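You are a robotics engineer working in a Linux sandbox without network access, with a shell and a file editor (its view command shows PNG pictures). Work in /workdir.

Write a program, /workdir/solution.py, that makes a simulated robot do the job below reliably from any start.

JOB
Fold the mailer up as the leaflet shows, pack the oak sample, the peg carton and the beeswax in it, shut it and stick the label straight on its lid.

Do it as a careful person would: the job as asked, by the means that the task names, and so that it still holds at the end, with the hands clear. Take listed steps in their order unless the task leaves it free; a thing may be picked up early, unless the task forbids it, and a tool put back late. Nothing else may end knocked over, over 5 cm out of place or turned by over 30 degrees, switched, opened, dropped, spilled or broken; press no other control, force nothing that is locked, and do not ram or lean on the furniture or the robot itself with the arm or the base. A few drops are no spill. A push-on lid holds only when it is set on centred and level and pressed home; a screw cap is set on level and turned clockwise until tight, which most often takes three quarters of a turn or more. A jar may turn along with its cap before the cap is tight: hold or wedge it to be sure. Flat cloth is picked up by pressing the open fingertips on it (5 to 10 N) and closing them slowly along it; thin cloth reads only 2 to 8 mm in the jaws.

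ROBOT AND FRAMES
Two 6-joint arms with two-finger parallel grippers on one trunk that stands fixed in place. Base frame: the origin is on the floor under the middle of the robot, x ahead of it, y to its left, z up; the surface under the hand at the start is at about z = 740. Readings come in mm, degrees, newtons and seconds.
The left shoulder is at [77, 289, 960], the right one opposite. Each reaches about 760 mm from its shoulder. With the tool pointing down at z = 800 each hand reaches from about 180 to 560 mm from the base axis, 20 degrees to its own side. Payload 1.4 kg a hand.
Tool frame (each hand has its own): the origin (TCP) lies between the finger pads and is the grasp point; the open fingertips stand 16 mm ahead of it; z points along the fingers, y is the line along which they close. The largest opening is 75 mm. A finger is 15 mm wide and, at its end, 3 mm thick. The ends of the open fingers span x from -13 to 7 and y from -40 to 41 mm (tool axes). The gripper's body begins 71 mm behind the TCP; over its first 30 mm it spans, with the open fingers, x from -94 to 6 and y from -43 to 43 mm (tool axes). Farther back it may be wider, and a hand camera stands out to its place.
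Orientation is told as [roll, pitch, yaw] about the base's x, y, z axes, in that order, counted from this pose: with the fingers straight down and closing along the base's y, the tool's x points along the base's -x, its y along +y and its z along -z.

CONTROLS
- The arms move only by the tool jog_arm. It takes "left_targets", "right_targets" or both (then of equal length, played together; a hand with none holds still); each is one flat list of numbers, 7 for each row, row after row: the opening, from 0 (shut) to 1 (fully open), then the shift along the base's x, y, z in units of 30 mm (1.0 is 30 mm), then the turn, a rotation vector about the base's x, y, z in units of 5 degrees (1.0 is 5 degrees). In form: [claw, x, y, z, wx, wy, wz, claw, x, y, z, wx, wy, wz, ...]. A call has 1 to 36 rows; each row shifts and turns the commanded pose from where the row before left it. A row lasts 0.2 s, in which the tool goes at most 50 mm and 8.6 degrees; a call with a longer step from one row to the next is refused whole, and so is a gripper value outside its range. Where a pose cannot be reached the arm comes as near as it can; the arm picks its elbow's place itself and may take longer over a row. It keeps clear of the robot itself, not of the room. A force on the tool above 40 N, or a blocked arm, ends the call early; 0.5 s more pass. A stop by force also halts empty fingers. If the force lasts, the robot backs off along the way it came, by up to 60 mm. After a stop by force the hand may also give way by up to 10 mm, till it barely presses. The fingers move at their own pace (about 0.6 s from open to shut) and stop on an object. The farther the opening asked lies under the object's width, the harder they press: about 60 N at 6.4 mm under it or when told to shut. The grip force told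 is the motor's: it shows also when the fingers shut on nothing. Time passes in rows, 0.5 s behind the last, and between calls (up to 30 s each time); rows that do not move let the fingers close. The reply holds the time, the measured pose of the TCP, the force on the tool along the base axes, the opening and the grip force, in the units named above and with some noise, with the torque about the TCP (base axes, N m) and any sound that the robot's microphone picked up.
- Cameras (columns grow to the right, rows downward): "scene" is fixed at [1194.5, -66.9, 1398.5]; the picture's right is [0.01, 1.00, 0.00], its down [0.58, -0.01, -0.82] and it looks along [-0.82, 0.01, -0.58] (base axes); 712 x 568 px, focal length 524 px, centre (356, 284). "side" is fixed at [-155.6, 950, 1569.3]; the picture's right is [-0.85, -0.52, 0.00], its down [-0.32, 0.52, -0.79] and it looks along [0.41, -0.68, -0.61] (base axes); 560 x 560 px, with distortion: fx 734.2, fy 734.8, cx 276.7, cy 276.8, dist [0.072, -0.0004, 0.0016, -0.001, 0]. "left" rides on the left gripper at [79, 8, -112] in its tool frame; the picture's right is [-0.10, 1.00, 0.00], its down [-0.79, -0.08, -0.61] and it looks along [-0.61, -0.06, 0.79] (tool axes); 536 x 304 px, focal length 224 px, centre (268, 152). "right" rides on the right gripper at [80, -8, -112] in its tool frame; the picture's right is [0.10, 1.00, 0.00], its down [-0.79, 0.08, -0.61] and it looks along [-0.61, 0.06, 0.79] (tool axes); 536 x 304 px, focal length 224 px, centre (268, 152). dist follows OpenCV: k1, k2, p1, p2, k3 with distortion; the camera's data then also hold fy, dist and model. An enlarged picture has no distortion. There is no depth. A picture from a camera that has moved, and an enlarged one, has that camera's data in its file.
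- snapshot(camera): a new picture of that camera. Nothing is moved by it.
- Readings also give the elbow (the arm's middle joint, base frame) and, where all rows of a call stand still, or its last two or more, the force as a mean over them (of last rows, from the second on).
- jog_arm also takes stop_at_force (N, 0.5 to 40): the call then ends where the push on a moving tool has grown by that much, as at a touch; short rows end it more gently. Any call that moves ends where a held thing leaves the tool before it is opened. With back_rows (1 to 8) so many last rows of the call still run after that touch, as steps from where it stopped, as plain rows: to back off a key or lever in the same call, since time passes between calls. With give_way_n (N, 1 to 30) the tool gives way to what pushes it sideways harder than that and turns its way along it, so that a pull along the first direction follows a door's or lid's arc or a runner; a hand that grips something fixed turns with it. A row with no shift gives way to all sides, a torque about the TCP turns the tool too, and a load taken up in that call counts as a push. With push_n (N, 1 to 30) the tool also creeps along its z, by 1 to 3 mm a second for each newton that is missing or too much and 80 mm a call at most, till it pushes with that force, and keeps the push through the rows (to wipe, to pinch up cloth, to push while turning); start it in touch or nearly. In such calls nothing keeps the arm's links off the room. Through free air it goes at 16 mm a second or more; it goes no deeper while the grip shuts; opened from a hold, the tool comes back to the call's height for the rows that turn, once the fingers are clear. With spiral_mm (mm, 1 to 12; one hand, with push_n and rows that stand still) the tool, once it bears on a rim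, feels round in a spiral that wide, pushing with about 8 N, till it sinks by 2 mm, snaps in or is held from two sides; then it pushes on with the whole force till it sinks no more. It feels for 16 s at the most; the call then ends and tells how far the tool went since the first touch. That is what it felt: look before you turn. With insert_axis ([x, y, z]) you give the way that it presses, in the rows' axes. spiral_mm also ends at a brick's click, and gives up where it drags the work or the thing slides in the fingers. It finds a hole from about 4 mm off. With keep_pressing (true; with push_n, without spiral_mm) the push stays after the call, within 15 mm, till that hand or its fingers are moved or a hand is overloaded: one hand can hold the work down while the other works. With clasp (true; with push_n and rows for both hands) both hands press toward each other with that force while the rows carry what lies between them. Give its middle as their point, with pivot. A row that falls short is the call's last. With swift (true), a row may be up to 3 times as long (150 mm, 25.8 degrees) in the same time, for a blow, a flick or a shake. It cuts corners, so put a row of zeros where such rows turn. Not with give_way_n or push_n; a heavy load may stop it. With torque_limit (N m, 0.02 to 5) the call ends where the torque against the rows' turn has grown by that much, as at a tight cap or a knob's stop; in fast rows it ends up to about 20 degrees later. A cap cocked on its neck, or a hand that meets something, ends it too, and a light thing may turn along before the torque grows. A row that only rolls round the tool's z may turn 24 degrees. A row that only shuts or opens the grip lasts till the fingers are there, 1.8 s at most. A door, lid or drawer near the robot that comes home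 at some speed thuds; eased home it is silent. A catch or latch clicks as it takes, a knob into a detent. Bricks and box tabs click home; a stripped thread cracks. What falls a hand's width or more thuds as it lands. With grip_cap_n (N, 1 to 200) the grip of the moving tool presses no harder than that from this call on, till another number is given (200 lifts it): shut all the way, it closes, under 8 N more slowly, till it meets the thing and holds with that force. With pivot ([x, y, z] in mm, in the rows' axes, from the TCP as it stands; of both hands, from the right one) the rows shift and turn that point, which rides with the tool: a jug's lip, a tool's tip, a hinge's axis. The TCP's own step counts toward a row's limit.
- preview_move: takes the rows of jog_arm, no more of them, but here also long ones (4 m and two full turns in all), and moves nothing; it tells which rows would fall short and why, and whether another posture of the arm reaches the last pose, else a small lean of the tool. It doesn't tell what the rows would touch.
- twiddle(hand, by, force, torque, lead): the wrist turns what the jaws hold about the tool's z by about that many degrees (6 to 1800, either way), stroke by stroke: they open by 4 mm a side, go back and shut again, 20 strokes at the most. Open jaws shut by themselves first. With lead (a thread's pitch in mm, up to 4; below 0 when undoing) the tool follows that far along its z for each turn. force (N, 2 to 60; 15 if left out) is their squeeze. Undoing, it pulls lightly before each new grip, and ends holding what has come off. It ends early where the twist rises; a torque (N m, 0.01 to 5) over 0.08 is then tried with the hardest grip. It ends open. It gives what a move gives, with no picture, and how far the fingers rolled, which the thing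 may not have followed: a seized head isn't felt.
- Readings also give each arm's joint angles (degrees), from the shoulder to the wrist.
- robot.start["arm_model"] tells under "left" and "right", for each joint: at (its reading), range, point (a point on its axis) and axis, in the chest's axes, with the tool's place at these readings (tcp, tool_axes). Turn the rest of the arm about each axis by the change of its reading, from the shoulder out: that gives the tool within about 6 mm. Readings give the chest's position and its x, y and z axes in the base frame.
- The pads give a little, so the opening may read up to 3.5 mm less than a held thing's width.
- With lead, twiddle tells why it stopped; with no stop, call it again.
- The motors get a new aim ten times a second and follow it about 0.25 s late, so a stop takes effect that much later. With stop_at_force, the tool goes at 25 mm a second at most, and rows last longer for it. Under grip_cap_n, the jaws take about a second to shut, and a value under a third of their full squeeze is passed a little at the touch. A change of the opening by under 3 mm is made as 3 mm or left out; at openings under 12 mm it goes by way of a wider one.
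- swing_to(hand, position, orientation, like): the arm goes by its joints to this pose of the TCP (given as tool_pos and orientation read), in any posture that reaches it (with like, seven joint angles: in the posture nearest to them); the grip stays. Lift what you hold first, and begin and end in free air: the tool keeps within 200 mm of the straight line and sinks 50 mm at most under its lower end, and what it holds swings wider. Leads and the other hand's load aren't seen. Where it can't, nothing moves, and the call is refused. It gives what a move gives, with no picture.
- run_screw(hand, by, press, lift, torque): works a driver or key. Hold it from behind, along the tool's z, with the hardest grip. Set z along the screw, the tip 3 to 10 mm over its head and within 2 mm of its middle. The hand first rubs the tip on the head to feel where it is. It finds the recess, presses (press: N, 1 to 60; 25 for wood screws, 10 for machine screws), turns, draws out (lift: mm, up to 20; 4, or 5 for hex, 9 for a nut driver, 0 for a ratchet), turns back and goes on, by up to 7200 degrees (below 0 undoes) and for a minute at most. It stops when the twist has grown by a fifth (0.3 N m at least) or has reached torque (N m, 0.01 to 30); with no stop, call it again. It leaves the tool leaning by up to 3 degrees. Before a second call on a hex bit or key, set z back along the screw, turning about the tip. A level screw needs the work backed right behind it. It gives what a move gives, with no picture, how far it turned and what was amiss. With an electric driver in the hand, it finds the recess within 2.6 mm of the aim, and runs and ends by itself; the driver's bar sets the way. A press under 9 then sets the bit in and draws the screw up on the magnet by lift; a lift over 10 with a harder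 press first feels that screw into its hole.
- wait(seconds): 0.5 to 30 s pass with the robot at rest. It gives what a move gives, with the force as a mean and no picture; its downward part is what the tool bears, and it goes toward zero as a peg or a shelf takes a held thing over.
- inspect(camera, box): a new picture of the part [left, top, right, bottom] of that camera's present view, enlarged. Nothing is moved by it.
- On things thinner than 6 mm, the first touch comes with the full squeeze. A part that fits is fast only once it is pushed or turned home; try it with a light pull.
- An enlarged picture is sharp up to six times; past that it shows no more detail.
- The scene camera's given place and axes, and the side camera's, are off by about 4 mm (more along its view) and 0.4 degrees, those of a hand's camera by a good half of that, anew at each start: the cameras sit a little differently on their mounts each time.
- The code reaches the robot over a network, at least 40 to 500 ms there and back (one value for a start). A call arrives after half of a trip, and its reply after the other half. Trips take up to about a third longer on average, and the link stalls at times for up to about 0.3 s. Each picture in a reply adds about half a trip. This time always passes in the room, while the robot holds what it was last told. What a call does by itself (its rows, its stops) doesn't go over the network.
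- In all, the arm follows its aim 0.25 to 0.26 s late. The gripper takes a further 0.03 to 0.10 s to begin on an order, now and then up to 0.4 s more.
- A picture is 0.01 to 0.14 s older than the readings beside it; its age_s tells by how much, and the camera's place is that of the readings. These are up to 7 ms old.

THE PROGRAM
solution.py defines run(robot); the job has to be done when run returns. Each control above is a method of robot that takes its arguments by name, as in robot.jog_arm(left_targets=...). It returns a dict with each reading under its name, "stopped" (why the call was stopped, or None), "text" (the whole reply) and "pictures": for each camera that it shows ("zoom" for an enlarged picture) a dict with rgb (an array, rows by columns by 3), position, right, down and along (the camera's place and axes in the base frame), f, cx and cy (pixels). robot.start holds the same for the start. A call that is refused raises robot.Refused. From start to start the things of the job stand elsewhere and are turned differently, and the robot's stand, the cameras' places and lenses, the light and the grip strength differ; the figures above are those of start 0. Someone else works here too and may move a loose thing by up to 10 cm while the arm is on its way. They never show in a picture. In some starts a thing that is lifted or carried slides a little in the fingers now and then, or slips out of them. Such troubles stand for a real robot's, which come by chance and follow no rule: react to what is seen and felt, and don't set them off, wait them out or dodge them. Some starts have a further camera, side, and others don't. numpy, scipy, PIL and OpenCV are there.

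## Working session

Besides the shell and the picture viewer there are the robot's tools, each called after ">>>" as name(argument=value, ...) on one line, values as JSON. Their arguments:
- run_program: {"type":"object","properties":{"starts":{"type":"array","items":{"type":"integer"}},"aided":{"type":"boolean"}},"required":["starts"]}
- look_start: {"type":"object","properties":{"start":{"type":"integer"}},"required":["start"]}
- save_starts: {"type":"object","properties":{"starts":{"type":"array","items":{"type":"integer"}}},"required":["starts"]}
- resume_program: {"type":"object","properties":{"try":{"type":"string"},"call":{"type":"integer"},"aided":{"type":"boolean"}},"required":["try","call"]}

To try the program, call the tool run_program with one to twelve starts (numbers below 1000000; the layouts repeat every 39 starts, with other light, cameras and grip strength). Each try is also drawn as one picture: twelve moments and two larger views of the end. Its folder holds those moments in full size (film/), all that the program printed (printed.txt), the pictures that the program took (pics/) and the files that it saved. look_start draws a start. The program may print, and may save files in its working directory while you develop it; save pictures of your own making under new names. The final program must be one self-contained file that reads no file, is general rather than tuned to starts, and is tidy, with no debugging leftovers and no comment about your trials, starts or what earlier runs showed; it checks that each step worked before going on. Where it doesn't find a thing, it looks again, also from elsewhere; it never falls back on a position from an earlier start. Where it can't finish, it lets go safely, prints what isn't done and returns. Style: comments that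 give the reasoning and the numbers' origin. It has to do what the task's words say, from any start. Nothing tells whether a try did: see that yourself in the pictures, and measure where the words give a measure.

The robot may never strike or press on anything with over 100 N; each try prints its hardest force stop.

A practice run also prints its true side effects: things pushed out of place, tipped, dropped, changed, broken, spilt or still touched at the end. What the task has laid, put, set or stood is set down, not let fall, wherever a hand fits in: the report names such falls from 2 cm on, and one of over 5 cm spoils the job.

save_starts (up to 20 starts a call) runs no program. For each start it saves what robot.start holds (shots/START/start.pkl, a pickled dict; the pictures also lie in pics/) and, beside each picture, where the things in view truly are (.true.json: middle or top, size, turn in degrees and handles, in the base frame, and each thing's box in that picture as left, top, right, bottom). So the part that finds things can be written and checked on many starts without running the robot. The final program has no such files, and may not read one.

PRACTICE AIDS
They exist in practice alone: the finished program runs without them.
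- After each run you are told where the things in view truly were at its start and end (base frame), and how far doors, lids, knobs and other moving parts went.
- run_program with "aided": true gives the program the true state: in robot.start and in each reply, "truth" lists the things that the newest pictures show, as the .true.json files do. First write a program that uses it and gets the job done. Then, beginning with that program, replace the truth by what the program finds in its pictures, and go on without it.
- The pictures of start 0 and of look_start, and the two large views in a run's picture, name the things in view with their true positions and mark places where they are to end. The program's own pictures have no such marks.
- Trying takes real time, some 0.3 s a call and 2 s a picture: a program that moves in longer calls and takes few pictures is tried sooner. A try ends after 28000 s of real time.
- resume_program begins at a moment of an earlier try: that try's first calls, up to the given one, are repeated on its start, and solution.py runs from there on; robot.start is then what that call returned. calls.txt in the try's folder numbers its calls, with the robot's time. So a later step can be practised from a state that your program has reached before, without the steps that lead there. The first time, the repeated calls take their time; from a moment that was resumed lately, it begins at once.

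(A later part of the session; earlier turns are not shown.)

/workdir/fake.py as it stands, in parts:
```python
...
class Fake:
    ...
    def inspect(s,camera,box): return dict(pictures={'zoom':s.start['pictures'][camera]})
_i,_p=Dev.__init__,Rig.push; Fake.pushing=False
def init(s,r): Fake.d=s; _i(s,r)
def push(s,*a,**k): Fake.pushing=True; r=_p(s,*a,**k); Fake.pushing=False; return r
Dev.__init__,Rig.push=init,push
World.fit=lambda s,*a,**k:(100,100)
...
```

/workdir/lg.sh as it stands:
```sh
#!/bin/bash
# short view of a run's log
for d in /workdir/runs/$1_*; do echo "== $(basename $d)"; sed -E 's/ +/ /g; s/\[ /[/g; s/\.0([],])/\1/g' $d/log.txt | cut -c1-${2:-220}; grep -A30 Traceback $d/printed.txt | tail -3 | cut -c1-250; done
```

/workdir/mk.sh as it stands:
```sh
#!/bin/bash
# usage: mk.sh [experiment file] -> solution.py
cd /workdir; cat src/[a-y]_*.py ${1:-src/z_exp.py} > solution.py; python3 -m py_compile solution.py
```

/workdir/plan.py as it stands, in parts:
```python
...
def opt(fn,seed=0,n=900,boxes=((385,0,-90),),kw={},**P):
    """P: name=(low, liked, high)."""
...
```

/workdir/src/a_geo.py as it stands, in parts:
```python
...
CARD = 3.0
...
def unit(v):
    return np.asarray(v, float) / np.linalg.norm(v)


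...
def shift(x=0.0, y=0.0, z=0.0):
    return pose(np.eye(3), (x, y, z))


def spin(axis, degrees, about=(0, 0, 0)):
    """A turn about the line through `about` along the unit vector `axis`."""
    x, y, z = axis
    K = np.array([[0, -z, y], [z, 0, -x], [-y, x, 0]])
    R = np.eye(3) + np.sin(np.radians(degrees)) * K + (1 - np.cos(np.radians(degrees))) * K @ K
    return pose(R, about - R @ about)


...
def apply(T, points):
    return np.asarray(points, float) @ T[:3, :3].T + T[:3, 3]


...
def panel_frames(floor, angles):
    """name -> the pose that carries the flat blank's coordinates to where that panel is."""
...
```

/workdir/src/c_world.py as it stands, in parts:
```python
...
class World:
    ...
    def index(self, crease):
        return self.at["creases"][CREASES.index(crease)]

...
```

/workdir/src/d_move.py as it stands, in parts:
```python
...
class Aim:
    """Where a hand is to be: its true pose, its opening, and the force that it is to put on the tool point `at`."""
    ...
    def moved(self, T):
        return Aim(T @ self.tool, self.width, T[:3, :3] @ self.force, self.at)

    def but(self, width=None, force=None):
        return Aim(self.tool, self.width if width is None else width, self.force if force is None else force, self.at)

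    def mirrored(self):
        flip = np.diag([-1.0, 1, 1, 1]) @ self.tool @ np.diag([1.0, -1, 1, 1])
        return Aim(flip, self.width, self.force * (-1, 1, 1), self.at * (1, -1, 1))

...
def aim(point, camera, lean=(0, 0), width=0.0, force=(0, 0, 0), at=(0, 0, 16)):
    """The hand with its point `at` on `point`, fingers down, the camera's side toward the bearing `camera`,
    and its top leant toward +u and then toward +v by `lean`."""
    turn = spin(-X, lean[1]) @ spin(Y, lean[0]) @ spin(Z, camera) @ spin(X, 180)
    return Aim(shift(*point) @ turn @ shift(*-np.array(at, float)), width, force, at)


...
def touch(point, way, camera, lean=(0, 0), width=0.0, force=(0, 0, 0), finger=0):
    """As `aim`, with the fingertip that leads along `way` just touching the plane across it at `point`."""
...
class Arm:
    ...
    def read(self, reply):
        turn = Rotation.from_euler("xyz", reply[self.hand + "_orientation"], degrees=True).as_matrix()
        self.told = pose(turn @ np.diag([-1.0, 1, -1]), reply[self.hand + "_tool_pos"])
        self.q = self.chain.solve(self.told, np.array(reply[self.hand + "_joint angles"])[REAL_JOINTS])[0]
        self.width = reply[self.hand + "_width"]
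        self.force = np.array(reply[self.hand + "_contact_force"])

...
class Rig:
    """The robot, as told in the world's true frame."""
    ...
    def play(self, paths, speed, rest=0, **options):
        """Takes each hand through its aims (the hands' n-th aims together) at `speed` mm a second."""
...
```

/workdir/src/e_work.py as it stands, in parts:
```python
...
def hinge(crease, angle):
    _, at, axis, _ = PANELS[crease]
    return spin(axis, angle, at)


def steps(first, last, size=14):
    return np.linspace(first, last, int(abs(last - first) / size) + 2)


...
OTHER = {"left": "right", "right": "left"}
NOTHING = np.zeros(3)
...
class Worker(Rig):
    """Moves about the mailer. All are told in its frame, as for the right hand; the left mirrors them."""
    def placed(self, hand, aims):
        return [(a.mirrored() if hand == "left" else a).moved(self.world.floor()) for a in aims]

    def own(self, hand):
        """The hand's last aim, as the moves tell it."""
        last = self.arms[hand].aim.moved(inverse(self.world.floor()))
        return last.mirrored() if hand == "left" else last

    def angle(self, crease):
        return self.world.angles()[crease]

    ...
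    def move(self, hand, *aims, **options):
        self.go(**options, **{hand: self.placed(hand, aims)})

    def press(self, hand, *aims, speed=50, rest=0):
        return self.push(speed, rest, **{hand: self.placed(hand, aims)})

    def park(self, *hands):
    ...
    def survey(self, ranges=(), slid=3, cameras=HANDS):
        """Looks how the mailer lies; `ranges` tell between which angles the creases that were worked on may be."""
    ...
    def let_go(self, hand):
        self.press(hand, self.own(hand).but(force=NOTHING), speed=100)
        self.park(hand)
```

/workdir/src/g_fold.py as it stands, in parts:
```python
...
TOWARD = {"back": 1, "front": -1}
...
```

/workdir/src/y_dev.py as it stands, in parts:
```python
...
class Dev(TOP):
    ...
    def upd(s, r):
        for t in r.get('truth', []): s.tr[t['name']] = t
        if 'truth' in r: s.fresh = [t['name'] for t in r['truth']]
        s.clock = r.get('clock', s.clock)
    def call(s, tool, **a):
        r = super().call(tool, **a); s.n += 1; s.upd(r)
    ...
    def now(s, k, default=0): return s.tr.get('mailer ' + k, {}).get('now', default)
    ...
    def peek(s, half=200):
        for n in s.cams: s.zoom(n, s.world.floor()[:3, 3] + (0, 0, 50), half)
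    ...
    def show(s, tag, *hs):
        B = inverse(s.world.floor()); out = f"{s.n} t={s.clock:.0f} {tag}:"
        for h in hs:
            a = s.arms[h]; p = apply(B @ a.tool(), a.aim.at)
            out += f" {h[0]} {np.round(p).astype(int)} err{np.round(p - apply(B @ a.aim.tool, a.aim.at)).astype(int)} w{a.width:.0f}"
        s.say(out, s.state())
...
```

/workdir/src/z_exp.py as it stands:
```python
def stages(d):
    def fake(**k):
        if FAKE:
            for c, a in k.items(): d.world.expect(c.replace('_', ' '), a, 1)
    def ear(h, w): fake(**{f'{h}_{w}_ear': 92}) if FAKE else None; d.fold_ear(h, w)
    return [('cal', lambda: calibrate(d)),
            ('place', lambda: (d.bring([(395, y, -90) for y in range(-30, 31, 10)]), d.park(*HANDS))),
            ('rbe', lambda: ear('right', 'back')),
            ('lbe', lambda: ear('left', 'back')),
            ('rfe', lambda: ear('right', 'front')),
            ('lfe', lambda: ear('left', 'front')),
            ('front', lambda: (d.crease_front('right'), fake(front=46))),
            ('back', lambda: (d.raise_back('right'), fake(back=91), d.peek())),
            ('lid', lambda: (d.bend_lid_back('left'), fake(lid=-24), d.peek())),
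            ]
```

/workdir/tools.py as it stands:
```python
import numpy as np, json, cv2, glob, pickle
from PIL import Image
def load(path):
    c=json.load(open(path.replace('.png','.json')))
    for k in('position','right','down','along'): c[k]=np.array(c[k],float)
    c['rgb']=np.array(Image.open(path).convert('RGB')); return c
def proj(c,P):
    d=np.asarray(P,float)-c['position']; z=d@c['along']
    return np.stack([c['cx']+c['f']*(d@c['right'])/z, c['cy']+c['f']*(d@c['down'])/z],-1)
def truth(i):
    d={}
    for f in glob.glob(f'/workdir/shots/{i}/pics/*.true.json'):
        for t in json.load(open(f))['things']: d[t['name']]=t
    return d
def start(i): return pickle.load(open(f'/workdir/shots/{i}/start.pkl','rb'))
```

>>> resume_program(try="runs/031_start7", call=111, aided=true)

```text
start 7: the program ran to its end; ended at 272 s after 80 calls; force stops 0; side effects: care box is still touched; picture: runs/032_start7/film.png
truly, at the start (base frame, mm): mailer middle [366.0, -20.0, 741.0], turned -87.0 degrees; oak sample middle [531.0, 375.0, 748.0], turned -112.0 degrees; mailer inside top [370.0, -19.0, 743.0], turned -87.0 degrees; peg carton middle [423.0, 370.0, 748.0], turned -75.0 degrees; beeswax middle [318.0, 352.0, 748.0], turned 148.0 degrees; label middle [393.0, -336.0, 815.0], turned -83.0 degrees; mailer front wall middle [273.0, -24.0, 741.0], turned to 0.0 degrees (shut 90.0, open 0.0); mailer left inner wall middle [357.0, 183.0, 741.0], turned to 0.0 degrees (shut 90.0, open 0.0); mailer right front ear middle [279.0, -140.0, 741.0], turned to -0.0 degrees (shut 90.0, open 0.0); mailer left wall top middle [359.0, 146.0, 741.0], turned to 0.0 degrees (shut 90.0, open 0.0); mailer left front ear middle [269.0,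 93.0, 741.0], turned to -0.0 degrees (shut 90.0, open 0.0); mailer left outer wall middle [360.0, 108.0, 741.0], turned to -0.0 degrees (shut 90.0, open 0.0); mailer right outer wall middle [371.0, -147.0, 741.0], turned to -0.0 degrees (shut 90.0, open 0.0); mailer right wall top middle [373.0, -185.0, 741.0], turned to 0.0 degrees (shut 90.0, open 0.0); mailer back wall middle [459.0, -16.0, 741.0], turned to -0.0 degrees (shut 90.0, open 0.0); mailer left back ear middle [453.0, 101.0, 741.0], turned to 0.0 degrees (shut 90.0, open 0.0)
truly, at the end (base frame, mm): mailer middle [400.0, 5.0, 741.0], turned -87.0 degrees; oak sample middle [531.0, 375.0, 748.0], turned -112.0 degrees; mailer inside top [404.0, 6.0, 743.0], turned -87.0 degrees; peg carton middle [423.0, 370.0, 748.0], turned -75.0 degrees; beeswax middle [318.0, 352.0, 748.0], turned 148.0 degrees; label middle [393.0, -336.0, 815.0], turned -83.0 degrees; mailer left outer wall middle [392.0, 133.0, 742.0], turned to 0.0 degrees (shut 90.0, open 0.0); mailer back wall middle [493.0, 11.0, 742.0], turned to 0.0 degrees (shut 90.0, open 0.0); mailer left back ear middle [486.0, 100.0, 768.0], turned to 91.9 degrees (shut 90.0, open 0.0); mailer right back ear middle [497.0, -83.0, 768.0], turned to 81.0 degrees (shut 90.0, open 0.0); mailer front wall middle [307.0, 0.0, 742.0], turned to 0.8 degrees (shut 90.0, open 0.0); mailer left front ear middle [303.0, 88.0, 768.0], turned to 93.3 degrees (shut 90.0, open 0.0); mailer left wall top middle [390.0, 171.0, 742.0], turned to -0.0 degrees (shut 90.0, open 0.0); mailer right lid wing middle [591.0, -91.0, 742.0], turned to 0.0 degrees (shut 90.0, open 0.0); mailer right front ear middle [313.0, -88.0, 768.0], turned to 93.4 degrees (shut 90.0,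 open 0.0); mailer left inner wall middle [387.0, 208.0, 742.0], turned to 0.0 degrees (shut 90.0, open 0.0)
truly, parts that move: mailer front wall turns from 90 (shut) to 0 (open) degrees: 0 at the start, 0 to 0.8 on the way, 0.8 at the end; mailer left inner wall turns from 90 (shut) to 0 (open) degrees: 0 at the start, 0 to 0 on the way, 0 at the end; mailer right front ear turns from 90 (shut) to 0 (open) degrees: -0 at the start, -0 to 172 on the way, 93.4 at the end; mailer left wall top turns from 90 (shut) to 0 (open) degrees: 0 at the start, 0 to 0 on the way, -0 at the end; mailer left front ear turns from 90 (shut) to 0 (open) degrees: -0 at the start, -0 to 172 on the way, 93.3 at the end; mailer left outer wall turns from 90 (shut) to 0 (open) degrees: -0 at the start, -0 to -0 on the way, 0 at the end; mailer right outer wall turns from 90 (shut) to 0 (open) degrees: -0 at the start, -0 to 0.1 on the way, 0.1 at the end; mailer right wall top turns from 90 (shut) to 0 (open) degrees: 0 at the start, 0 to 0 on the way, -0 at the end
Traceback (most recent call last):
  File "solution.py", line 1178, in run
    step(); d.checkpoint(name)
    ~~~~^^
  File "solution.py", line 1202, in <lambda>
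    ('back', lambda: (d.raise_back('right'), fake(back=91), d.peek())),
                      ~~~~~~~~~~~~^^^^^^^^^
  File "solution.py", line 1081, in raise_back
    self.come_to(hand, "back"); self.show("near", hand)
    ~~~~~~~~~~~~^^^^^^^^^^^^^^
  File "solution.py", line 1068, in come_to
    self.move(hand, near.moved(shift(z=85)), near, within=1.5)
    ~~~~~~~~~^^^^^^^^^^^^^^^^^^^^^^^^^^^^^^^^^^^^^^^^^^^^^^^^^
  File "solution.py", line 813, in move
    self.go(**options, **{hand: self.placed(hand, aims)})
    ~~~~~~~^^^^^^^^^^^^^^^^^^^^^^^^^^^^^^^^^^^^^^^^^^^^^^
  File "solution.py", line 739, in go
    self.play(paths, speed, rest=1 if within else 0)
    ~~~~~~~~~^^^^^^^^^^^^^^^^^^^^^^^^^^^^^^^^^^^^^^^
  File "solution.py", line 731, in play
    raise Hindered(reply["stopped"] or "a pose was out of reach")
<run_path>.Hindered: a pose was out of reach
```

```bash
cd /workdir; ./lg.sh 032 200
```

```text
== 032_start7
resumed /workdir/ckpt/7_lbe_154.6.pkl 154.6
 look 119 303/367 [396.1 4.4 -88.1] rbe=91 lbe=93 | M=397,5,741,-88,0 lbe=92
121 t=168 edge: r [144 -88 1] err[0 0 2] w32 M=397,5,741,-88,0 lbe=92
122 t=169 20: r [140 -89 18] err[-1 -1 0] w32 M=397,5,742,-88,0 rfe=18 lbe=92
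124 t=174 top: r [51 -93 5] err[5 -5 -2] w32 M=397,5,741,-88,0 rfe=7 lbe=92
 look 128 471/557 [396.2 4.8 -88. ] rfe=7 rbe=91 lbe=93 | M=397,5,741,-88,0 lbe=92
 look 134 294/361 [395.8 4.5 -88. ] rfe=7 rbe=91 lbe=93 | M=397,5,741,-88,0 rfe=7 lbe=92
136 t=188 edge: r [142 -85 1] err[0 3 1] w32 M=397,5,741,-88,0 rfe=5 lbe=92
137 t=190 20: r [137 -86 19] err[0 2 1] w32 M=397,5,741,-88,0 rfe=24 lbe=92
139 t=194 top: r [50 -89 10] err[3 -1 2] w32 M=397,5,741,-88,0 rfe=172 lbe=92
 look 143 491/577 [396.1 4.7 -88. ] rfe=96 rbe=91 lbe=93 | M=397,5,741,-88,0 lbe=92
== rfe done at call 146 t=204
 look 151 225/355 [395.3 3.5 -87.9] rfe=95 rbe=91 lbe=93 | M=397,4,741,-88,0 rfe=93 rbe=81
153 t=214 edge: l [-143 -88 2] err[1 0 2] w32 M=397,4,741,-88,0 rfe=93 rbe=81
154 t=215 20: l [-139 -89 19] err[2 -1 1] w32 M=397,4,741,-88,0 lfe=17 rfe=93 rbe=81
156 t=220 top: l [-50 -91 6] err[-4 -3 -2] w32 M=397,4,741,-88,0 rfe=93 lfe=5 rbe=81
 look 160 401/551 [395.8 2.8 -88. ] rfe=95 rbe=91 lfe=6 lbe=93 | M=397,4,741,-88,0 rfe=93 rbe=81
 look 166 218/355 [395.7 2.9 -87.9] rfe=95 rbe=91 lfe=6 lbe=93 | M=397,4,741,-88,0 lfe=5 rfe=93 rbe=81
168 t=235 edge: l [-143 -87 2] err[0 1 2] w32 M=397,4,741,-88,0 lfe=4 rfe=93 rbe=81
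169 t=236 20: l [-138 -88 19] err[0 0 1] w32 M=397,4,741,-88,0 lfe=22 rfe=93 rbe=81
171 t=241 top: l [-49 -88 10] err[-2 0 2] w32 M=397,4,741,-88,0 lfe=172 rfe=93 rbe=81
 look 175 401/568 [395.9 3.2 -87.9] rfe=95 rbe=91 lfe=86 lbe=93 | M=397,4,741,-88,0 rfe=93 rbe=81
== lfe done at call 178 t=251
181 t=258 near: r [89 -138 25] err[1 -1 0] w0 M=397,4,741,-88,0 rfe=93 lbe=92 lfe=93 rbe=81
182 t=260 front 30: r [77 -69 68] err[-11 39 11] w0 M=400,5,741,-87,0 rfe=94 lbe=92 lfe=93 rbe=81
183 t=262 front 60: r [88 -50 70] err[1 23 -3] w0 M=400,5,741,-87,0 rfe=93 lbe=92 lfe=93
184 t=263 front 91: r [95 -38 54] err[7 -4 -14] w0 M=400,5,741,-87,0 rfe=93 lbe=92 lfe=93
185 t=264 up: r [97 -35 51] err[9 -1 -18] w0 M=400,5,741,-87,0 rfe=93 lbe=92 lfe=93
 look 189 294/466 [399.7 5.5 -86.7] rfe=95 rbe=91 lfe=86 lbe=93 | M=400,5,741,-87,0 lbe=92 lfe=93
== front done at call 190 t=270
 191 ['right hand out of reach, approached as far as the arm can: row 6 (row 6: joint 4 at its end (1 is at the shoulder); short by 10.0 mm and 0.0 degrees)']
    raise Hindered(reply["stopped"] or "a pose was out of reach")
<run_path>.Hindered: a pose was out of reach
```

```bash
cd /workdir
cat > t15.py <<'EOF'
from plan import *
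import sys,plan
BX=[(395,-30,-90),(395,70,-90)]
EARS={f'{s} {w} ear':92 for s in('left','right') for w in('front','back')}
def F(an,n): return panel_frames(np.eye(4),an)[n]
def hold(u,v,cam,l1,l2,w=0): return touch((u,v,3),-Z,cam,(l1,l2),w).mirrored()
def on_ear(an,wall,cam,lu,lv,w=0,finger=0,e=24):
    s=1 if wall=='back' else -1; fr=F(an,f'right {wall} ear')
    return touch(apply(fr,(90+e,s*124.2,1.5)),-s*fr[:3,1],cam,(lu,lv),w,finger=finger)
def pinch(an,wall,lv,lu=0):
    s=1 if wall=='back' else -1; fr=F(an,f'right {wall} ear')
    return aim(apply(fr,(133,s*106,1.5)),-90,(lu,lv),3,at=(0,0,10))
which=sys.argv[1]
if 'f' in which:
    def f(hu,hv,hc,hl,hl2,v0,v1):
        return [(dict(left=hold(hu,hv,hc,hl,hl2),right=pinch(an,'front',np.interp(a,(0,91),(v0,v1)))),an) for a in (0,45,91) for an in [{**EARS,'front':a}]]
    opt(f,n=400,boxes=BX,kw=dict(free=26),hu=(0,0,60),hv=(-40,-25,10),hc=(-100,-90,10),hl=(10,20,35),hl2=(-15,0,10),v0=(-30,-25,0),v1=(-10,10,10))
if 'b' in which:
    def f(hu,hv,hc,hl,hl2,v0,v1):
        return [(dict(left=hold(hu,hv,hc,hl,hl2),right=pinch(an,'back',np.interp(a,(0,91),(v0,v1)))),an) for a in (0,45,91) for an in [{**EARS,'front':46,'back':a,'lid':-a*.8}]]
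    opt(f,n=400,boxes=BX,kw=dict(free=26),hu=(0,0,60),hv=(-10,25,40),hc=(-100,-90,10),hl=(10,20,35),hl2=(-15,0,10),v0=(-15,5,10),v1=(-13,-12,-11))
if 'c' in which:
    def f(lu,w,v0,v1,lv):
        st=[(dict(left=on_ear(an,'back',0,lu,lv,w,-1).mirrored(),right=pinch(an,'back',-12)),an) for an in [{**EARS,'front':46,'back':91,'lid':-70}]]
        return st+[(dict(left=on_ear(an,'back',0,lu,lv,w,-1).mirrored(),right=pinch(an,'front',np.interp(a,(46,91),(v0,v1)))),an) for a in (46,70,91) for an in [{**EARS,'front':a,'back':91,'lid':-24}]]
    opt(f,n=300,boxes=BX,kw=dict(free=26),lu=(0,10,25),w=(64,65,66),v0=(-30,-25,0),v1=(-25,0,10),lv=(5,7,9))
EOF
(python3 t15.py fc > tmp/o1 &  python3 t15.py b > tmp/o2; wait); cat tmp/o1 tmp/o2
```

```text
cost 0.13 hu=11 hv=-3 hc=-85 hl=30 hl2=-3 v0=-5 v1=7
   (395, -30, -90) r bar 34 (1.2) #0 palm; l card 12 (1.2) #2 finger[  7.  28. -62.] left front ear; gap 44 (1.3) #2 finger-finger
   (395, 70, -90) r bar 34 (1.2) #0 palm; l card 12 (1.2) #2 finger[  7.  28. -62.] left front ear; gap 44 (1.2) #2 w4-w4
cost 0.38 lu=22 w=65 v0=-22 v1=-9 lv=7
   (395, -30, -90) r card 5 (0.6) #3 finger[-98.   0. -49.] right wing
   (395, 70, -90) r card 5 (0.6) #3 finger[-98.   0. -49.] right wing; gap 41 (1.2) #3 palm-w4; l card 18 (1.3) #1 w4[70.  0.  0.] tuck
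cost 0.56 hu=36 hv=10 hc=7 hl=30 hl2=-6 v0=-10 v1=-12
   (395, -30, -90) gap 26 (0.8) #2 palm-finger; r card 4 (1.1) #2 finger[-19.   0. -10.] right back ear; l card 12 (1.2) #2 finger[  7.  17. -58.] left back ear
   (395, 70, -90) gap 26 (0.8) #2 palm-finger; r card 4 (1.1) #2 finger[-19.   0. -10.] right back ear; l card 12 (1.2) #2 finger[  7.  17. -58.] left back ear
```

```bash
cd /workdir; python3 - <<'EOF'
s=open('src/g_fold.py').read()
s=s[:s.index('    def on_ear(')]
s+='''    def pinching(self, hand, wall, angle, lean, width=0.0, press=0.0, turn=0.0):
        """The jaws round the corner of an ear; they push toward the wall's crease (`press`) and round it (`turn`)."""
        s = TOWARD[wall]
        point = apply(hinge(wall, angle), (88.5, s * 106, 44.5))
        radius = unit((point - (0, s * 59, CARD / 2)) * (0, 1, 1))
        return aim(point, -90, (0, lean), width, turn * np.cross(s * X, radius) - press * radius, (0, 0, 10))

    def raise_wall(self, hand, wall, leans, turn, grip):
        """Takes a wall by its ear and sets it upright."""
        rest = self.angle(wall)

        def pinching(angle, width=0.0, load=1.0):
            press = np.interp(angle, (20, 70), (0, 7))
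            turning = np.interp(angle, (rest - 10, rest + 10 + 0.8 * rest), (0, turn))
            return self.pinching(hand, wall, angle, np.interp(angle, (0, 91), leans), width, press * load, turning * load)

        around = pinching(rest, 34, 0)
        self.move(hand, around.moved(shift(z=70)), around, within=2)
        self.press(hand, around.but(0), rest=6, grip_cap_n=grip); self.show("pinched", hand)
        for a, b in ((rest, 60), (60, 91)):
            self.press(hand, *[pinching(x) for x in steps(a, b, 10)], speed=60); self.show(f"{wall} {b}", hand)
        self.press(hand, pinching(92).but(force=-13 * Z), rest=1); self.show("up", hand)
        return pinching

    def unpinch(self, hand):
        loose = self.own(hand).but(force=NOTHING)
        self.press(hand, loose, speed=100)
        self.press(hand, loose.but(30), rest=2, grip_cap_n=200)
        self.park(hand)

    def crease_front(self, hand):
        self.hold(OTHER[hand], (11, -3), -85, (30, -3), force=25)
        pinching = self.raise_wall(hand, "front", (-5, 7), 5.5, 14)
        self.press(hand, *[pinching(x, 0, np.interp(x, (60, 91), (0, 0.3))) for x in steps(91, 50)], speed=100)
        self.unpinch(hand)
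        self.let_go(OTHER[hand])
        self.survey({"front": (0, 90)}, 6)

    def raise_back(self, hand):
        self.hold(OTHER[hand], (36, 10), 7, (30, -6), force=25)
        self.raise_wall(hand, "back", (-8, -12), 7.5, 18)
        self.let_go(OTHER[hand]); self.show("let go", hand)
        self.survey({"back": (60, 95), "lid": (-80, 0)}, 6)

    def astride(self, hand, tilt, force=0.0):
        """The open fingers on the top edges of both ears, or with a tilt on the back one alone."""
        level = aim((88.5, 0, 66.7), 0, (self.ASTRIDE, 0), 65, at=(-0.7, 0, 16.3))
        tilted = level.moved(spin(-X, tilt, (0, 35, 66.7)))
        return Aim(tilted.tool, 65, -force * Z, (-0.7, -35 if tilt else -3, 16.3))

    ASTRIDE = 20

    def close_walls(self, hand):
        other = OTHER[hand]
        down = self.astride(other, 9)
        self.move(other, down.moved(shift(20, -10, 50)), down.moved(shift(z=8)), within=1.5)
        self.press(other, down, self.astride(other, 9, 16), speed=40, rest=1); self.show("landed", other)
        self.unpinch(hand); self.show("alone", other)
        self.survey({"back": (60, 95), "lid": (-60, 0)}, 4)
        self.raise_wall(hand, "front", (-24, -16), 5.5, 14)
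        self.press(other, self.astride(other, 0, 22), speed=30, rest=1); self.show("both", other)
        self.unpinch(hand); self.show("alone", other)
        self.survey({"back": (60, 95), "front": (40, 95), "lid": (-60, 0)}, 4)
'''
open('src/g_fold.py','w').write(s)
s=open('src/z_exp.py').read()
s=s[:s.index("            ('back'")]+'''            ('back', lambda: (d.raise_back('right'), fake(back=91, lid=-24), d.peek())),
            ('walls', lambda: (d.close_walls('right'), fake(front=91), d.peek())),
            ]
'''
open('src/z_exp.py','w').write(s)
s=open('src/e_work.py').read()
s=s.replace('''    def press(self, hand, *aims, speed=50, rest=0):
        return self.push(speed, rest, **{hand: self.placed(hand, aims)})''','''    def press(self, hand, *aims, speed=50, rest=0, **options):
        return self.play({hand: self.placed(hand, aims)}, speed, rest, **options)''')
open('src/e_work.py','w').write(s)
s=open('fake.py').read()
s=s.replace("_i,_p=Dev.__init__,Rig.push","_i,_p,_q=Dev.__init__,Rig.push,Worker.press").replace("Dev.__init__,Rig.push=init,push","def press(s,*a,**k): Fake.pushing=True; r=_q(s,*a,**k); Fake.pushing=False; return r\nDev.__init__,Rig.push,Worker.press=init,push,press")
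open('fake.py','w').write(s)
EOF
./mk.sh; V=7 python3 fake.py 7
```

```text
start 7 cpu 4.7 136 t=207 alone: l [-126  -48 
   125 ['r card 0 (0.0) #0 finger[-91.   5. -48.] right wing'] < 125 t=188 alone
```

```bash
cd /workdir; python3 - <<'EOF'
s=open('src/g_fold.py').read()
s=s.replace('''rest=2, grip_cap_n=200)
''','''rest=2, grip_cap_n=200)
        self.move(hand, loose.but(30).moved(shift(0, -35, 35)))
''')
open('src/g_fold.py','w').write(s)
EOF
./mk.sh; V=7 python3 fake.py 7
```

```text
start 7 cpu 4.0 139 t=210 alone: l [-126  -48 
```

>>> resume_program(try="runs/032_start7", call=178, aided=true)

```text
start 7: the program ran to its end; ended at 336 s after 58 calls; force stops 0; side effects: none; picture: runs/033_start7/film.png
truly, at the start (base frame, mm): mailer middle [366.0, -20.0, 741.0], turned -87.0 degrees; oak sample middle [531.0, 375.0, 748.0], turned -112.0 degrees; mailer inside top [370.0, -19.0, 743.0], turned -87.0 degrees; peg carton middle [423.0, 370.0, 748.0], turned -75.0 degrees; beeswax middle [318.0, 352.0, 748.0], turned 148.0 degrees; label middle [393.0, -336.0, 815.0], turned -83.0 degrees; mailer front wall middle [273.0, -24.0, 741.0], turned to 0.0 degrees (shut 90.0, open 0.0); mailer left inner wall middle [357.0, 183.0, 741.0], turned to 0.0 degrees (shut 90.0, open 0.0); mailer right front ear middle [279.0, -140.0, 741.0], turned to -0.0 degrees (shut 90.0, open 0.0); mailer left wall top middle [359.0, 146.0, 741.0], turned to 0.0 degrees (shut 90.0, open 0.0); mailer left front ear middle [269.0, 93.0, 741.0], turned to -0.0 degrees (shut 90.0, open 0.0); mailer left outer wall middle [360.0, 108.0, 741.0], turned to -0.0 degrees (shut 90.0, open 0.0); mailer right outer wall middle [371.0, -147.0, 741.0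], turned to -0.0 degrees (shut 90.0, open 0.0); mailer right wall top middle [373.0, -185.0, 741.0], turned to 0.0 degrees (shut 90.0, open 0.0); mailer back wall middle [459.0, -16.0, 741.0], turned to -0.0 degrees (shut 90.0, open 0.0); mailer left back ear middle [453.0, 101.0, 741.0], turned to 0.0 degrees (shut 90.0, open 0.0)
truly, at the end (base frame, mm): mailer middle [319.0, -3.0, 747.0], turned -86.0 degrees; oak sample middle [531.0, 375.0, 748.0], turned -112.0 degrees; mailer inside top [323.0, -2.0, 749.0], turned -86.0 degrees; peg carton middle [423.0, 370.0, 748.0], turned -75.0 degrees; beeswax middle [318.0, 352.0, 748.0], turned 148.0 degrees; label middle [393.0, -336.0, 815.0], turned -83.0 degrees; mailer left outer wall middle [310.0, 125.0, 748.0], turned to 0.2 degrees (shut 90.0, open 0.0); mailer left wall top middle [307.0, 163.0, 748.0], turned to -0.0 degrees (shut 90.0, open 0.0); mailer left inner wall middle [305.0, 200.0, 748.0], turned to 0.0 degrees (shut 90.0, open 0.0); mailer left back ear middle [404.0, 93.0, 768.0], turned to 91.9 degrees (shut 90.0, open 0.0); mailer left front ear middle [235.0, 80.0, 791.0], turned to 93.1 degrees (shut 90.0, open 0.0); mailer right inner wall middle [334.0, -205.0, 747.0], turned to -0.0 degrees (shut 90.0, open 0.0); mailer right back ear middle [418.0, -93.0, 767.0], turned to 73.3 degrees (shut 90.0, open 0.0); mailer right wall top middle [331.0, -168.0, 748.0], turned to -0.1 degrees (shut 90.0, open 0.0); mailer right outer wall middle [329.0, -130.0, 748.0], turned to 0.0 degrees (shut 90.0, open 0.0); label feeder middle [426.0, -332.0, 777.0], turned -83.0 degrees
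truly, parts that move: mailer front wall turns from 90 (shut) to 0 (open) degrees: 0 at the start, 0 to 41.8 on the way, 18 at the end; mailer left inner wall turns from 90 (shut) to 0 (open) degrees: 0 at the start, 0 to 0 on the way, 0 at the end; mailer right front ear turns from 90 (shut) to 0 (open) degrees: -0 at the start, -0 to 172 on the way, 89.6 at the end; mailer left wall top turns from 90 (shut) to 0 (open) degrees: 0 at the start, 0 to 0 on the way, -0 at the end; mailer left front ear turns from 90 (shut) to 0 (open) degrees: -0 at the start, -0 to 172 on the way, 93.1 at the end; mailer left outer wall turns from 90 (shut) to 0 (open) degrees: -0 at the start, -0 to 0.2 on the way, 0.2 at the end; mailer right outer wall turns from 90 (shut) to 0 (open) degrees: -0 at the start, -0 to 0.2 on the way, 0 at the end; mailer right wall top turns from 90 (shut) to 0 (open) degrees: 0 at the start, -0.1 to 0 on the way, -0.1 at the end
```

```bash
cd /workdir; ./lg.sh 033 200
```

```text
== 033_start7
resumed /workdir/ckpt/7_lfe_250.6.pkl 250.6
182 t=262 pinched: r [89 -107 43] err[1 -1 -1] w11 M=397,4,741,-88,0 rfe=92 lfe=93 lbe=92 rbe=81
183 t=264 front 60: r [91 -69 61] err[3 -24 -2] w3 M=399,4,741,-87,0 rfe=90 fw=32 lfe=93 lbe=92
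184 t=266 front 91: r [92 -60 63] err[3 -45 15] w3 M=399,4,741,-87,0 rfe=89 fw=42 lfe=93 lbe=92
185 t=267 up: r [91 -60 61] err[3 -46 14] w3 M=399,4,741,-87,0 rfe=89 fw=42 lfe=93 lbe=92
 look 194 586/720 [398.9 3.7 -86.7] fr=20 rfe=95 rbe=91 lfe=86 lbe=93 | M=399,4,742,-87,0 rfe=90 lfe=93 lbe=92
== front done at call 195 t=281
200 t=292 pinched: r [89 103 39] err[1 -3 -6] w3 M=399,4,741,-87,0 rbe=90 lbe=92 lfe=93 fw=18
201 t=294 back 60: r [97 51 49] err[8 6 -14] w3 M=380,6,741,-95,0 rbe=90 lbe=92 bw=17 lfe=93 fw=18
202 t=296 back 91: r [97 46 51] err[8 30 3] w3 M=380,6,741,-95,0 rbe=89 lbe=92 bw=24 lfe=93 fw=18
203 t=297 up: r [97 46 51] err[8 32 4] w3 M=380,6,741,-95,0 rbe=90 lbe=92 bw=23 lfe=93 fw=18
205 t=301 let go: r [92 30 41] err[4 15 -6] w2 M=340,2,742,-90,0 rbe=90 bw=7 lbe=92
 look 207 57/490 [393.2 7.5 -82.5] fr=20 rfe=95 rbe=91 lfe=86 lbe=93 | M=340,2,742,-90,0 rbe=91 bw=7 lbe=92
== back done at call 210 t=302
215 t=309 landed: l [-119 3 29] err[-31 -32 -38] w65 M=339,1,742,-89,1 rbe=91 lbe=92 bw=7 lfe=93
219 t=315 alone: l [-120 3 28] err[-31 -32 -38] w65 M=316,4,748,-87,6 lbe=92 lfe=93 bw=6 rbe=89
 look 221 37/534 [394.1 10.2 -82.5] fr=20 ba=2 li=-11 rfe=95 rbe=91 lfe=86 lbe=93 | M=316,4,748,-87,6 lbe=92 lfe=93 bw=6 rbe=89
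223 t=322 pinched: r [89 -89 56] err[0 -1 -2] w3 M=316,4,748,-87,6 lbe=92 rfe=90 rbe=89 lfe=93
224 t=323 front 60: r [91 -32 58] err[2 13 -6] w0 M=316,4,748,-87,6 rbe=87 lbe=92 bw=6 lfe=93 rfe=90
225 t=325 front 91: r [99 -44 25] err[11 -29 -22] w0 M=316,4,748,-87,6 rbe=70 lbe=92 bw=6 rfe=90
226 t=326 up: r [103 -47 17] err[14 -33 -30] w0 M=316,4,748,-87,6 rbe=62 lbe=92 bw=6 rfe=90
227 t=328 both: l [-137 -45 21] err[-49 -48 -45] w65 M=316,4,748,-87,6 rbe=62 lbe=92 lfe=93 bw=6
231 t=334 alone: l [-137 -45 21] err[-49 -48 -45] w65 M=319,-3,747,-86,6 lbe=92 lfe=93 rbe=73
 look 233 48/517 [396. 9.8 -82.3] fr=18 ba=3 li=-13 rfe=95 rbe=91 lfe=87 lbe=93 | M=319,-3,747,-86,6 lbe=92 lfe=93 rbe=73
== walls done at call 236 t=336
```

```bash
cd /workdir; python3 - <<'EOF'
s=open('src/y_dev.py').read()
s=s.replace("s.clock = r.get('clock', s.clock)","s.clock = r.get('clock', s.clock)\n        if 'left_grip_force' in r: s.last = r")
s=s.replace('w{a.width:.0f}"','w{a.width:.0f} g{s.last[h + \'_grip_force\']:.0f} F{np.round(B[:3, :3] @ a.force).astype(int)}"')
open('src/y_dev.py','w').write(s)
s=open('src/z_exp.py').read()
s=s[:s.index("            ('front'")]+'''            ('x', lambda: trial(d)),
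            ]
def trial(d):
    hand = 'right'
    d.hold('left', (11, -3), -85, (30, -3), force=25)
    for cap in (7, 4, 2):
        pinching = d.raise_wall(hand, "front", (-20, 7), 4.5, cap)
        a = d.now('front wall')
        d.press(hand, pinching(a * .55, 0, 0), speed=100); d.show('down', hand)
        d.unpinch(hand)
        d.survey({"front": (0, 90)}, 6)
    d.let_go('left')
'''
open('src/z_exp.py','w').write(s)
s=open('src/g_fold.py').read()
s=s.replace("for a, b in ((rest, 60), (60, 91)):","for a, b in zip(np.linspace(rest, 91, 5), np.linspace(rest, 91, 5)[1:]):").replace('{wall} {b}"','{wall} {b:.0f}"').replace("rest=6, grip","rest=9, grip")
open('src/g_fold.py','w').write(s)
EOF
./mk.sh; V=7 python3 fake.py 7
```

```text
start 7 cpu 4.7 130 t=196 down: r [  89 -106  
   95 ['r bar -4 (-0.2) #14 palm'] < 96 t=140 pinched
   96 ['r bar -4 (-0.2) #0 palm'] < 96 t=140 pinched
   97 ['r bar -2 (-0.1) #0 palm'] < 97 t=142 front 23
   102 ['r bar -4 (-0.2) #4 palm'] < 102 t=149 down
   103 ['r bar -4 (-0.2) #0 palm'] < 110 t=163 pinched
   104 ['r bar -4 (-0.2) #0 palm'] < 110 t=163 pinched
   105 ['r bar 9 (0.3) #0 palm'] < 110 t=163 pinched
   109 ['r bar -4 (-0.2) #14 palm'] < 110 t=163 pinched
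   110 ['r bar -4 (-0.2) #0 palm'] < 110 t=163 pinched
   111 ['r bar -2 (-0.1) #0 palm'] < 111 t=165 front 23
   116 ['r bar -4 (-0.2) #4 palm'] < 116 t=173 down
   117 ['r bar -4 (-0.2) #0 palm'] < 124 t=186 pinched
   118 ['r bar -4 (-0.2) #0 palm'] < 124 t=186 pinched
   119 ['r bar 9 (0.3) #0 palm'] < 124 t=186 pinched
   123 ['r bar -4 (-0.2) #14 palm'] < 124 t=186 pinched
   124 ['r bar -4 (-0.2) #0 palm'] < 124 t=186 pinched
   125 ['r bar -2 (-0.1) #0 palm'] < 125 t=188 front 23
   130 ['r bar -4 (-0.2) #4 palm'] < 130 t=196 down
   131 ['r bar -4 (-0.2) #0 palm'] < 
   132 ['r bar -4 (-0.2) #0 palm'] < 
   133 ['r bar 9 (0.3) #0 palm'] < 
```

>>> resume_program(try="runs/032_start7", call=178, aided=true)

```text
start 7: the program ran to its end; ended at 325 s after 47 calls; force stops 0; side effects: none; picture: runs/034_start7/film.png
truly, at the start (base frame, mm): mailer middle [366.0, -20.0, 741.0], turned -87.0 degrees; oak sample middle [531.0, 375.0, 748.0], turned -112.0 degrees; mailer inside top [370.0, -19.0, 743.0], turned -87.0 degrees; peg carton middle [423.0, 370.0, 748.0], turned -75.0 degrees; beeswax middle [318.0, 352.0, 748.0], turned 148.0 degrees; label middle [393.0, -336.0, 815.0], turned -83.0 degrees; mailer front wall middle [273.0, -24.0, 741.0], turned to 0.0 degrees (shut 90.0, open 0.0); mailer left inner wall middle [357.0, 183.0, 741.0], turned to 0.0 degrees (shut 90.0, open 0.0); mailer right front ear middle [279.0, -140.0, 741.0], turned to -0.0 degrees (shut 90.0, open 0.0); mailer left wall top middle [359.0, 146.0, 741.0], turned to 0.0 degrees (shut 90.0, open 0.0); mailer left front ear middle [269.0, 93.0, 741.0], turned to -0.0 degrees (shut 90.0, open 0.0); mailer left outer wall middle [360.0, 108.0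, 741.0], turned to -0.0 degrees (shut 90.0, open 0.0); mailer right outer wall middle [371.0, -147.0, 741.0], turned to -0.0 degrees (shut 90.0, open 0.0); mailer right wall top middle [373.0, -185.0, 741.0], turned to 0.0 degrees (shut 90.0, open 0.0); mailer back wall middle [459.0, -16.0, 741.0], turned to -0.0 degrees (shut 90.0, open 0.0); mailer left back ear middle [453.0, 101.0, 741.0], turned to 0.0 degrees (shut 90.0, open 0.0)
truly, at the end (base frame, mm): mailer middle [395.0, 4.0, 742.0], turned -89.0 degrees; oak sample middle [531.0, 375.0, 748.0], turned -112.0 degrees; mailer inside top [399.0, 4.0, 743.0], turned -89.0 degrees; peg carton middle [423.0, 370.0, 748.0], turned -75.0 degrees; beeswax middle [318.0, 352.0, 748.0], turned 148.0 degrees; label middle [393.0, -336.0, 815.0], turned -83.0 degrees; mailer right inner wall middle [399.0, -199.0, 742.0], turned to -0.1 degrees (shut 90.0, open 0.0); mailer left inner wall middle [391.0, 207.0, 742.0], turned to 0.0 degrees (shut 90.0, open 0.0); mailer right wall top middle [398.0, -162.0, 742.0], turned to -0.1 degrees (shut 90.0, open 0.0); mailer left wall top middle [392.0, 170.0, 742.0], turned to -0.0 degrees (shut 90.0, open 0.0); mailer right outer wall middle [398.0, -124.0, 742.0], turned to 0.3 degrees (shut 90.0, open 0.0); mailer left outer wall middle [393.0, 132.0, 742.0], turned to 0.1 degrees (shut 90.0, open 0.0); mailer left front ear middle [326.0, 91.0, 783.0], turned to 93.3 degrees (shut 90.0, open 0.0); mailer right front ear middle [330.0, -87.0, 783.0], turned to 90.1 degrees (shut 90.0, open 0.0); label feeder middle [426.0, -332.0, 777.0], turned -83.0 degrees; mailer right back ear middle [489.0, -88.0, 768.0], turned to 81.0 degrees (shut 90.0, open 0.0)
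truly, parts that move: mailer front wall turns from 90 (shut) to 0 (open) degrees: 0 at the start, 0 to 92.3 on the way, 40.2 at the end; mailer left inner wall turns from 90 (shut) to 0 (open) degrees: 0 at the start, 0 to 0 on the way, 0 at the end; mailer right front ear turns from 90 (shut) to 0 (open) degrees: -0 at the start, -0 to 93.4 on the way, 90.1 at the end; mailer left wall top turns from 90 (shut) to 0 (open) degrees: 0 at the start, 0 to 0 on the way, -0 at the end; mailer left front ear turns from 90 (shut) to 0 (open) degrees: -0 at the start, -0 to 93.4 on the way, 93.3 at the end; mailer left outer wall turns from 90 (shut) to 0 (open) degrees: -0 at the start, -0 to 0.1 on the way, 0.1 at the end; mailer right outer wall turns from 90 (shut) to 0 (open) degrees: -0 at the start, -0 to 0.3 on the way, 0.3 at the end; mailer right wall top turns from 90 (shut) to 0 (open) degrees: 0 at the start, -0.1 to 0 on the way, -0.1 at the end
```

```bash
cd /workdir; ./lg.sh 034 200
```

```text
== 034_start7
resumed /workdir/ckpt/7_lfe_250.6.pkl 250.6
182 t=262 pinched: r [88 -105 45] err[0 1 0] w3 g8 F[1 -3 2] M=397,4,741,-88,0 rfe=90 lfe=93 lbe=92 rbe=81
183 t=264 front 23: r [88 -88 58] err[0 -2 -2] w3 g8 F[3 -9 -5] M=397,4,741,-88,0 rfe=90 fw=17 lfe=93 lbe=92 rbe=81
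184 t=265 front 45: r [89 -72 63] err[1 -11 -2] w3 g7 F[0 -8 4] M=397,4,741,-88,0 rfe=90 fw=32 lfe=93 lbe=92 rbe=81
185 t=267 front 68: r [89 -56 61] err[1 -19 0] w3 g8 F[2 -12 8] M=397,4,741,-88,0 rfe=90 fw=45 lfe=93 lbe=92
186 t=268 front 91: r [89 -46 53] err[1 -30 5] w3 g8 F[2 -10 8] M=397,4,741,-88,0 rfe=90 fw=48 lfe=93 lbe=92 rbe=81
187 t=269 up: r [89 -34 40] err[0 -19 -7] w3 g8 F[1 -6 8] M=397,4,741,-88,0 rfe=90 fw=50 lfe=93 lbe=92 rbe=81
188 t=270 down: r [86 -70 54] err[-3 10 -7] w3 g8 F[-5 10 -10] M=395,4,741,-89,0 rfe=90 fw=11 lfe=93 lbe=92
 look 194 268/420 [395.1 4.7 -89. ] fr=14 rfe=95 rbe=91 lfe=87 lbe=93 | M=395,4,741,-89,0 fw=17 lfe=93 lbe=92 rfe=89
196 t=284 pinched: r [90 -94 54] err[2 0 0] w2 g57 F[1 0 3] M=395,4,741,-89,0 rfe=91 fw=17 lfe=93 lbe=92 rbe=81
197 t=285 front 33: r [91 -70 62] err[2 5 -1] w3 g7 F[4 -8 0] M=395,4,741,-89,0 rfe=90 fw=38 lfe=93 lbe=92
198 t=286 front 53: r [91 -56 62] err[3 -3 -3] w3 g7 F[4 -12 3] M=395,4,741,-89,0 rfe=90 fw=51 lfe=93 lbe=92
199 t=287 front 72: r [91 -43 58] err[2 -10 -1] w3 g7 F[2 -7 7] M=395,4,741,-89,0 rfe=90 fw=63 lfe=93 lbe=92 rbe=81
200 t=288 front 91: r [90 -31 49] err[2 -15 1] w3 g8 F[1 -4 8] M=395,4,741,-89,0 rfe=90 fw=76 lfe=93 lbe=92 rbe=81
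201 t=289 up: r [90 -16 32] err[1 -2 -15] w3 g7 F[0 -2 6] M=395,4,741,-89,0 rfe=90 fw=90 lfe=93 rbe=81 lbe=92
202 t=290 down: r [90 -53 57] err[1 3 -8] w3 g7 F[-2 6 -4] M=395,5,741,-89,0 rfe=91 fw=43 lfe=93 lbe=92
 look 208 233/390 [394.4 3.7 -88.9] fr=47 rfe=95 rbe=91 lfe=87 lbe=93 | M=395,5,741,-89,0 fw=43 lfe=93 lbe=92 rfe=91
210 t=304 pinched: r [89 -62 64] err[0 -2 -1] w3 g7 F[1 -1 2] M=395,5,741,-89,0 rfe=90 fw=43 lfe=93 lbe=92
211 t=306 front 58: r [90 -53 62] err[1 -5 -2] w3 g5 F[2 -4 4] M=395,5,741,-89,0 rfe=90 fw=50 lfe=93 lbe=92
212 t=307 front 69: r [90 -42 58] err[1 -7 -3] w3 g6 F[3 -6 4] M=395,5,741,-89,0 rfe=90 fw=60 lfe=93 lbe=92 rbe=81
213 t=308 front 80: r [89 -32 51] err[1 -7 -4] w3 g5 F[3 -7 6] M=395,5,741,-89,0 rfe=90 fw=71 lfe=93 lbe=92 rbe=81
214 t=310 front 91: r [90 -24 42] err[1 -9 -5] w3 g6 F[2 -6 5] M=395,5,741,-89,0 rfe=90 fw=82 lfe=93 rbe=81 lbe=92
215 t=311 up: r [89 -14 28] err[1 0 -19] w3 g6 F[2 -7 7] M=395,5,741,-89,0 rfe=90 fw=92 lfe=93 rbe=81 lbe=92
216 t=312 down: r [89 -53 56] err[0 2 -9] w3 g6 F[-5 7 0] M=395,5,741,-89,0 rfe=90 fw=40 lfe=93 lbe=92
 look 222 243/389 [393. 3.9 -88.6] fr=46 rfe=95 rbe=91 lfe=87 lbe=93 | M=395,5,741,-89,0 fw=40 lfe=93 lbe=92 rfe=90
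== x done at call 225 t=325
```

```bash
cd /workdir
cat >> t15.py <<'EOF'
def firm(an,wall,a0,lv,cam=-90):
    s=1 if wall=='back' else -1
    p=apply(spin(s*X,a0,(0,s*59,1.5)),(88.5,s*106,44.5))
    return aim(p,-90,(0,lv),3,at=(0,0,10)).moved(spin(s*X,an[wall]-a0,(0,s*59,1.5)))
if 'T' in which:
  for bx in BX:
    def f(lv,A,pu,d,c,lu,l0,l1):
        st=[(dict(left=firm(an,'back',0,lv).mirrored(),right=aim((200,-10,100),0,(20,0),75)),an) for an in [{**EARS,'front':46,'back':0}]]
        for b in (0,-28,-56):
            an={**EARS,'front':46,'back':A,'lid':b}; fr=F(an,'lid')
            st.append((dict(left=firm(an,'back',0,lv).mirrored(),right=touch(apply(fr,(pu,128+d,3)),-fr[:3,2],c,(lu,np.interp(b,(-56,0),(l1,l0))))),an))
        an={**EARS,'front':46,'back':A,'lid':-26}
        st.append((dict(left=firm(an,'back',0,lv).mirrored(),right=firm(an,'back',A,lv)),an))
        an={**EARS,'front':46,'back':91,'lid':-26}
        st.append((dict(left=on_ear(an,'back',0,20,7,65,-1).mirrored(),right=firm(an,'back',A,lv)),an))
        return st
    opt(f,n=400,boxes=[bx],kw=dict(free=26),lv=(-10,8,15),A=(44,48,54),pu=(40,70,74),d=(45,80,100),c=(-90,0,30),lu=(-10,10,30),l0=(-45,-25,0),l1=(-45,-20,0))
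EOF
python3 t15.py T
```

```text
cost 1.19 lv=-5 A=48 pu=63 d=88 c=-3 lu=17 l0=-17 l1=-15
   (395, -30, -90) l card 2 (0.1) #1 palm[  96.    1. -112.] left front ear; r card 15 (1.1) #5 palm[ 78.  -6. -98.] front
cost 1.15 lv=-2 A=51 pu=69 d=78 c=-11 lu=12 l0=-24 l1=-22
   (395, 70, -90) l card 3 (0.2) #1 palm[ 91.  -3. -98.] left front ear
```

```bash
cd /workdir; cat >> t15.py <<'EOF'
if 'U' in which:
    def f(lv,pu,d,c,lu,l0,l1):
        E={**EARS,'front':46}; A,A2=32,62
        st=[(dict(left=firm(an,'back',A,lv).mirrored(),right=firm(an,'back',0,lv)),an) for an in [{**E,'back':A}]]
        for b in (0,-30,-62):
            an={**E,'back':A2,'lid':b}; fr=F(an,'lid')
            st.append((dict(left=firm(an,'back',A,lv).mirrored(),right=touch(apply(fr,(pu,128+d,3)),-fr[:3,2],c,(lu,np.interp(b,(-62,0),(l1,l0))))),an))
        an={**E,'back':A2,'lid':-28}
        st.append((dict(left=firm(an,'back',A,lv).mirrored(),right=firm(an,'back',A2,lv)),an))
        an={**E,'back':91,'lid':-28}
        st.append((dict(left=on_ear(an,'back',0,20,7,65,-1).mirrored(),right=firm(an,'back',A2,lv)),an))
        return st
    opt(f,n=500,boxes=BX,kw=dict(free=20),lv=(-10,-3,0),pu=(40,70,74),d=(45,85,100),c=(-90,0,30),lu=(-10,10,30),l0=(-50,-25,0),l1=(-45,-20,0))
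EOF
python3 t15.py U
```

```text
cost 0.41 lv=-3 pu=71 d=89 c=-34 lu=16 l0=-18 l1=-21
   (395, -30, -90) r card 2 (0.8) #0 finger[-2.  0. -4.] right back ear; l card 2 (0.8) #0 finger[-2.  0. -4.] left back ear; gap 45 (1.3) #1 w4-palm
   (395, 70, -90) r card 2 (0.8) #0 finger[-2.  0. -4.] right back ear; l card 2 (0.8) #0 finger[-2.  0. -4.] left back ear; r joint 9 (1.1) #2 j3=31; gap 40 (1.1) #5 palm-w4
```

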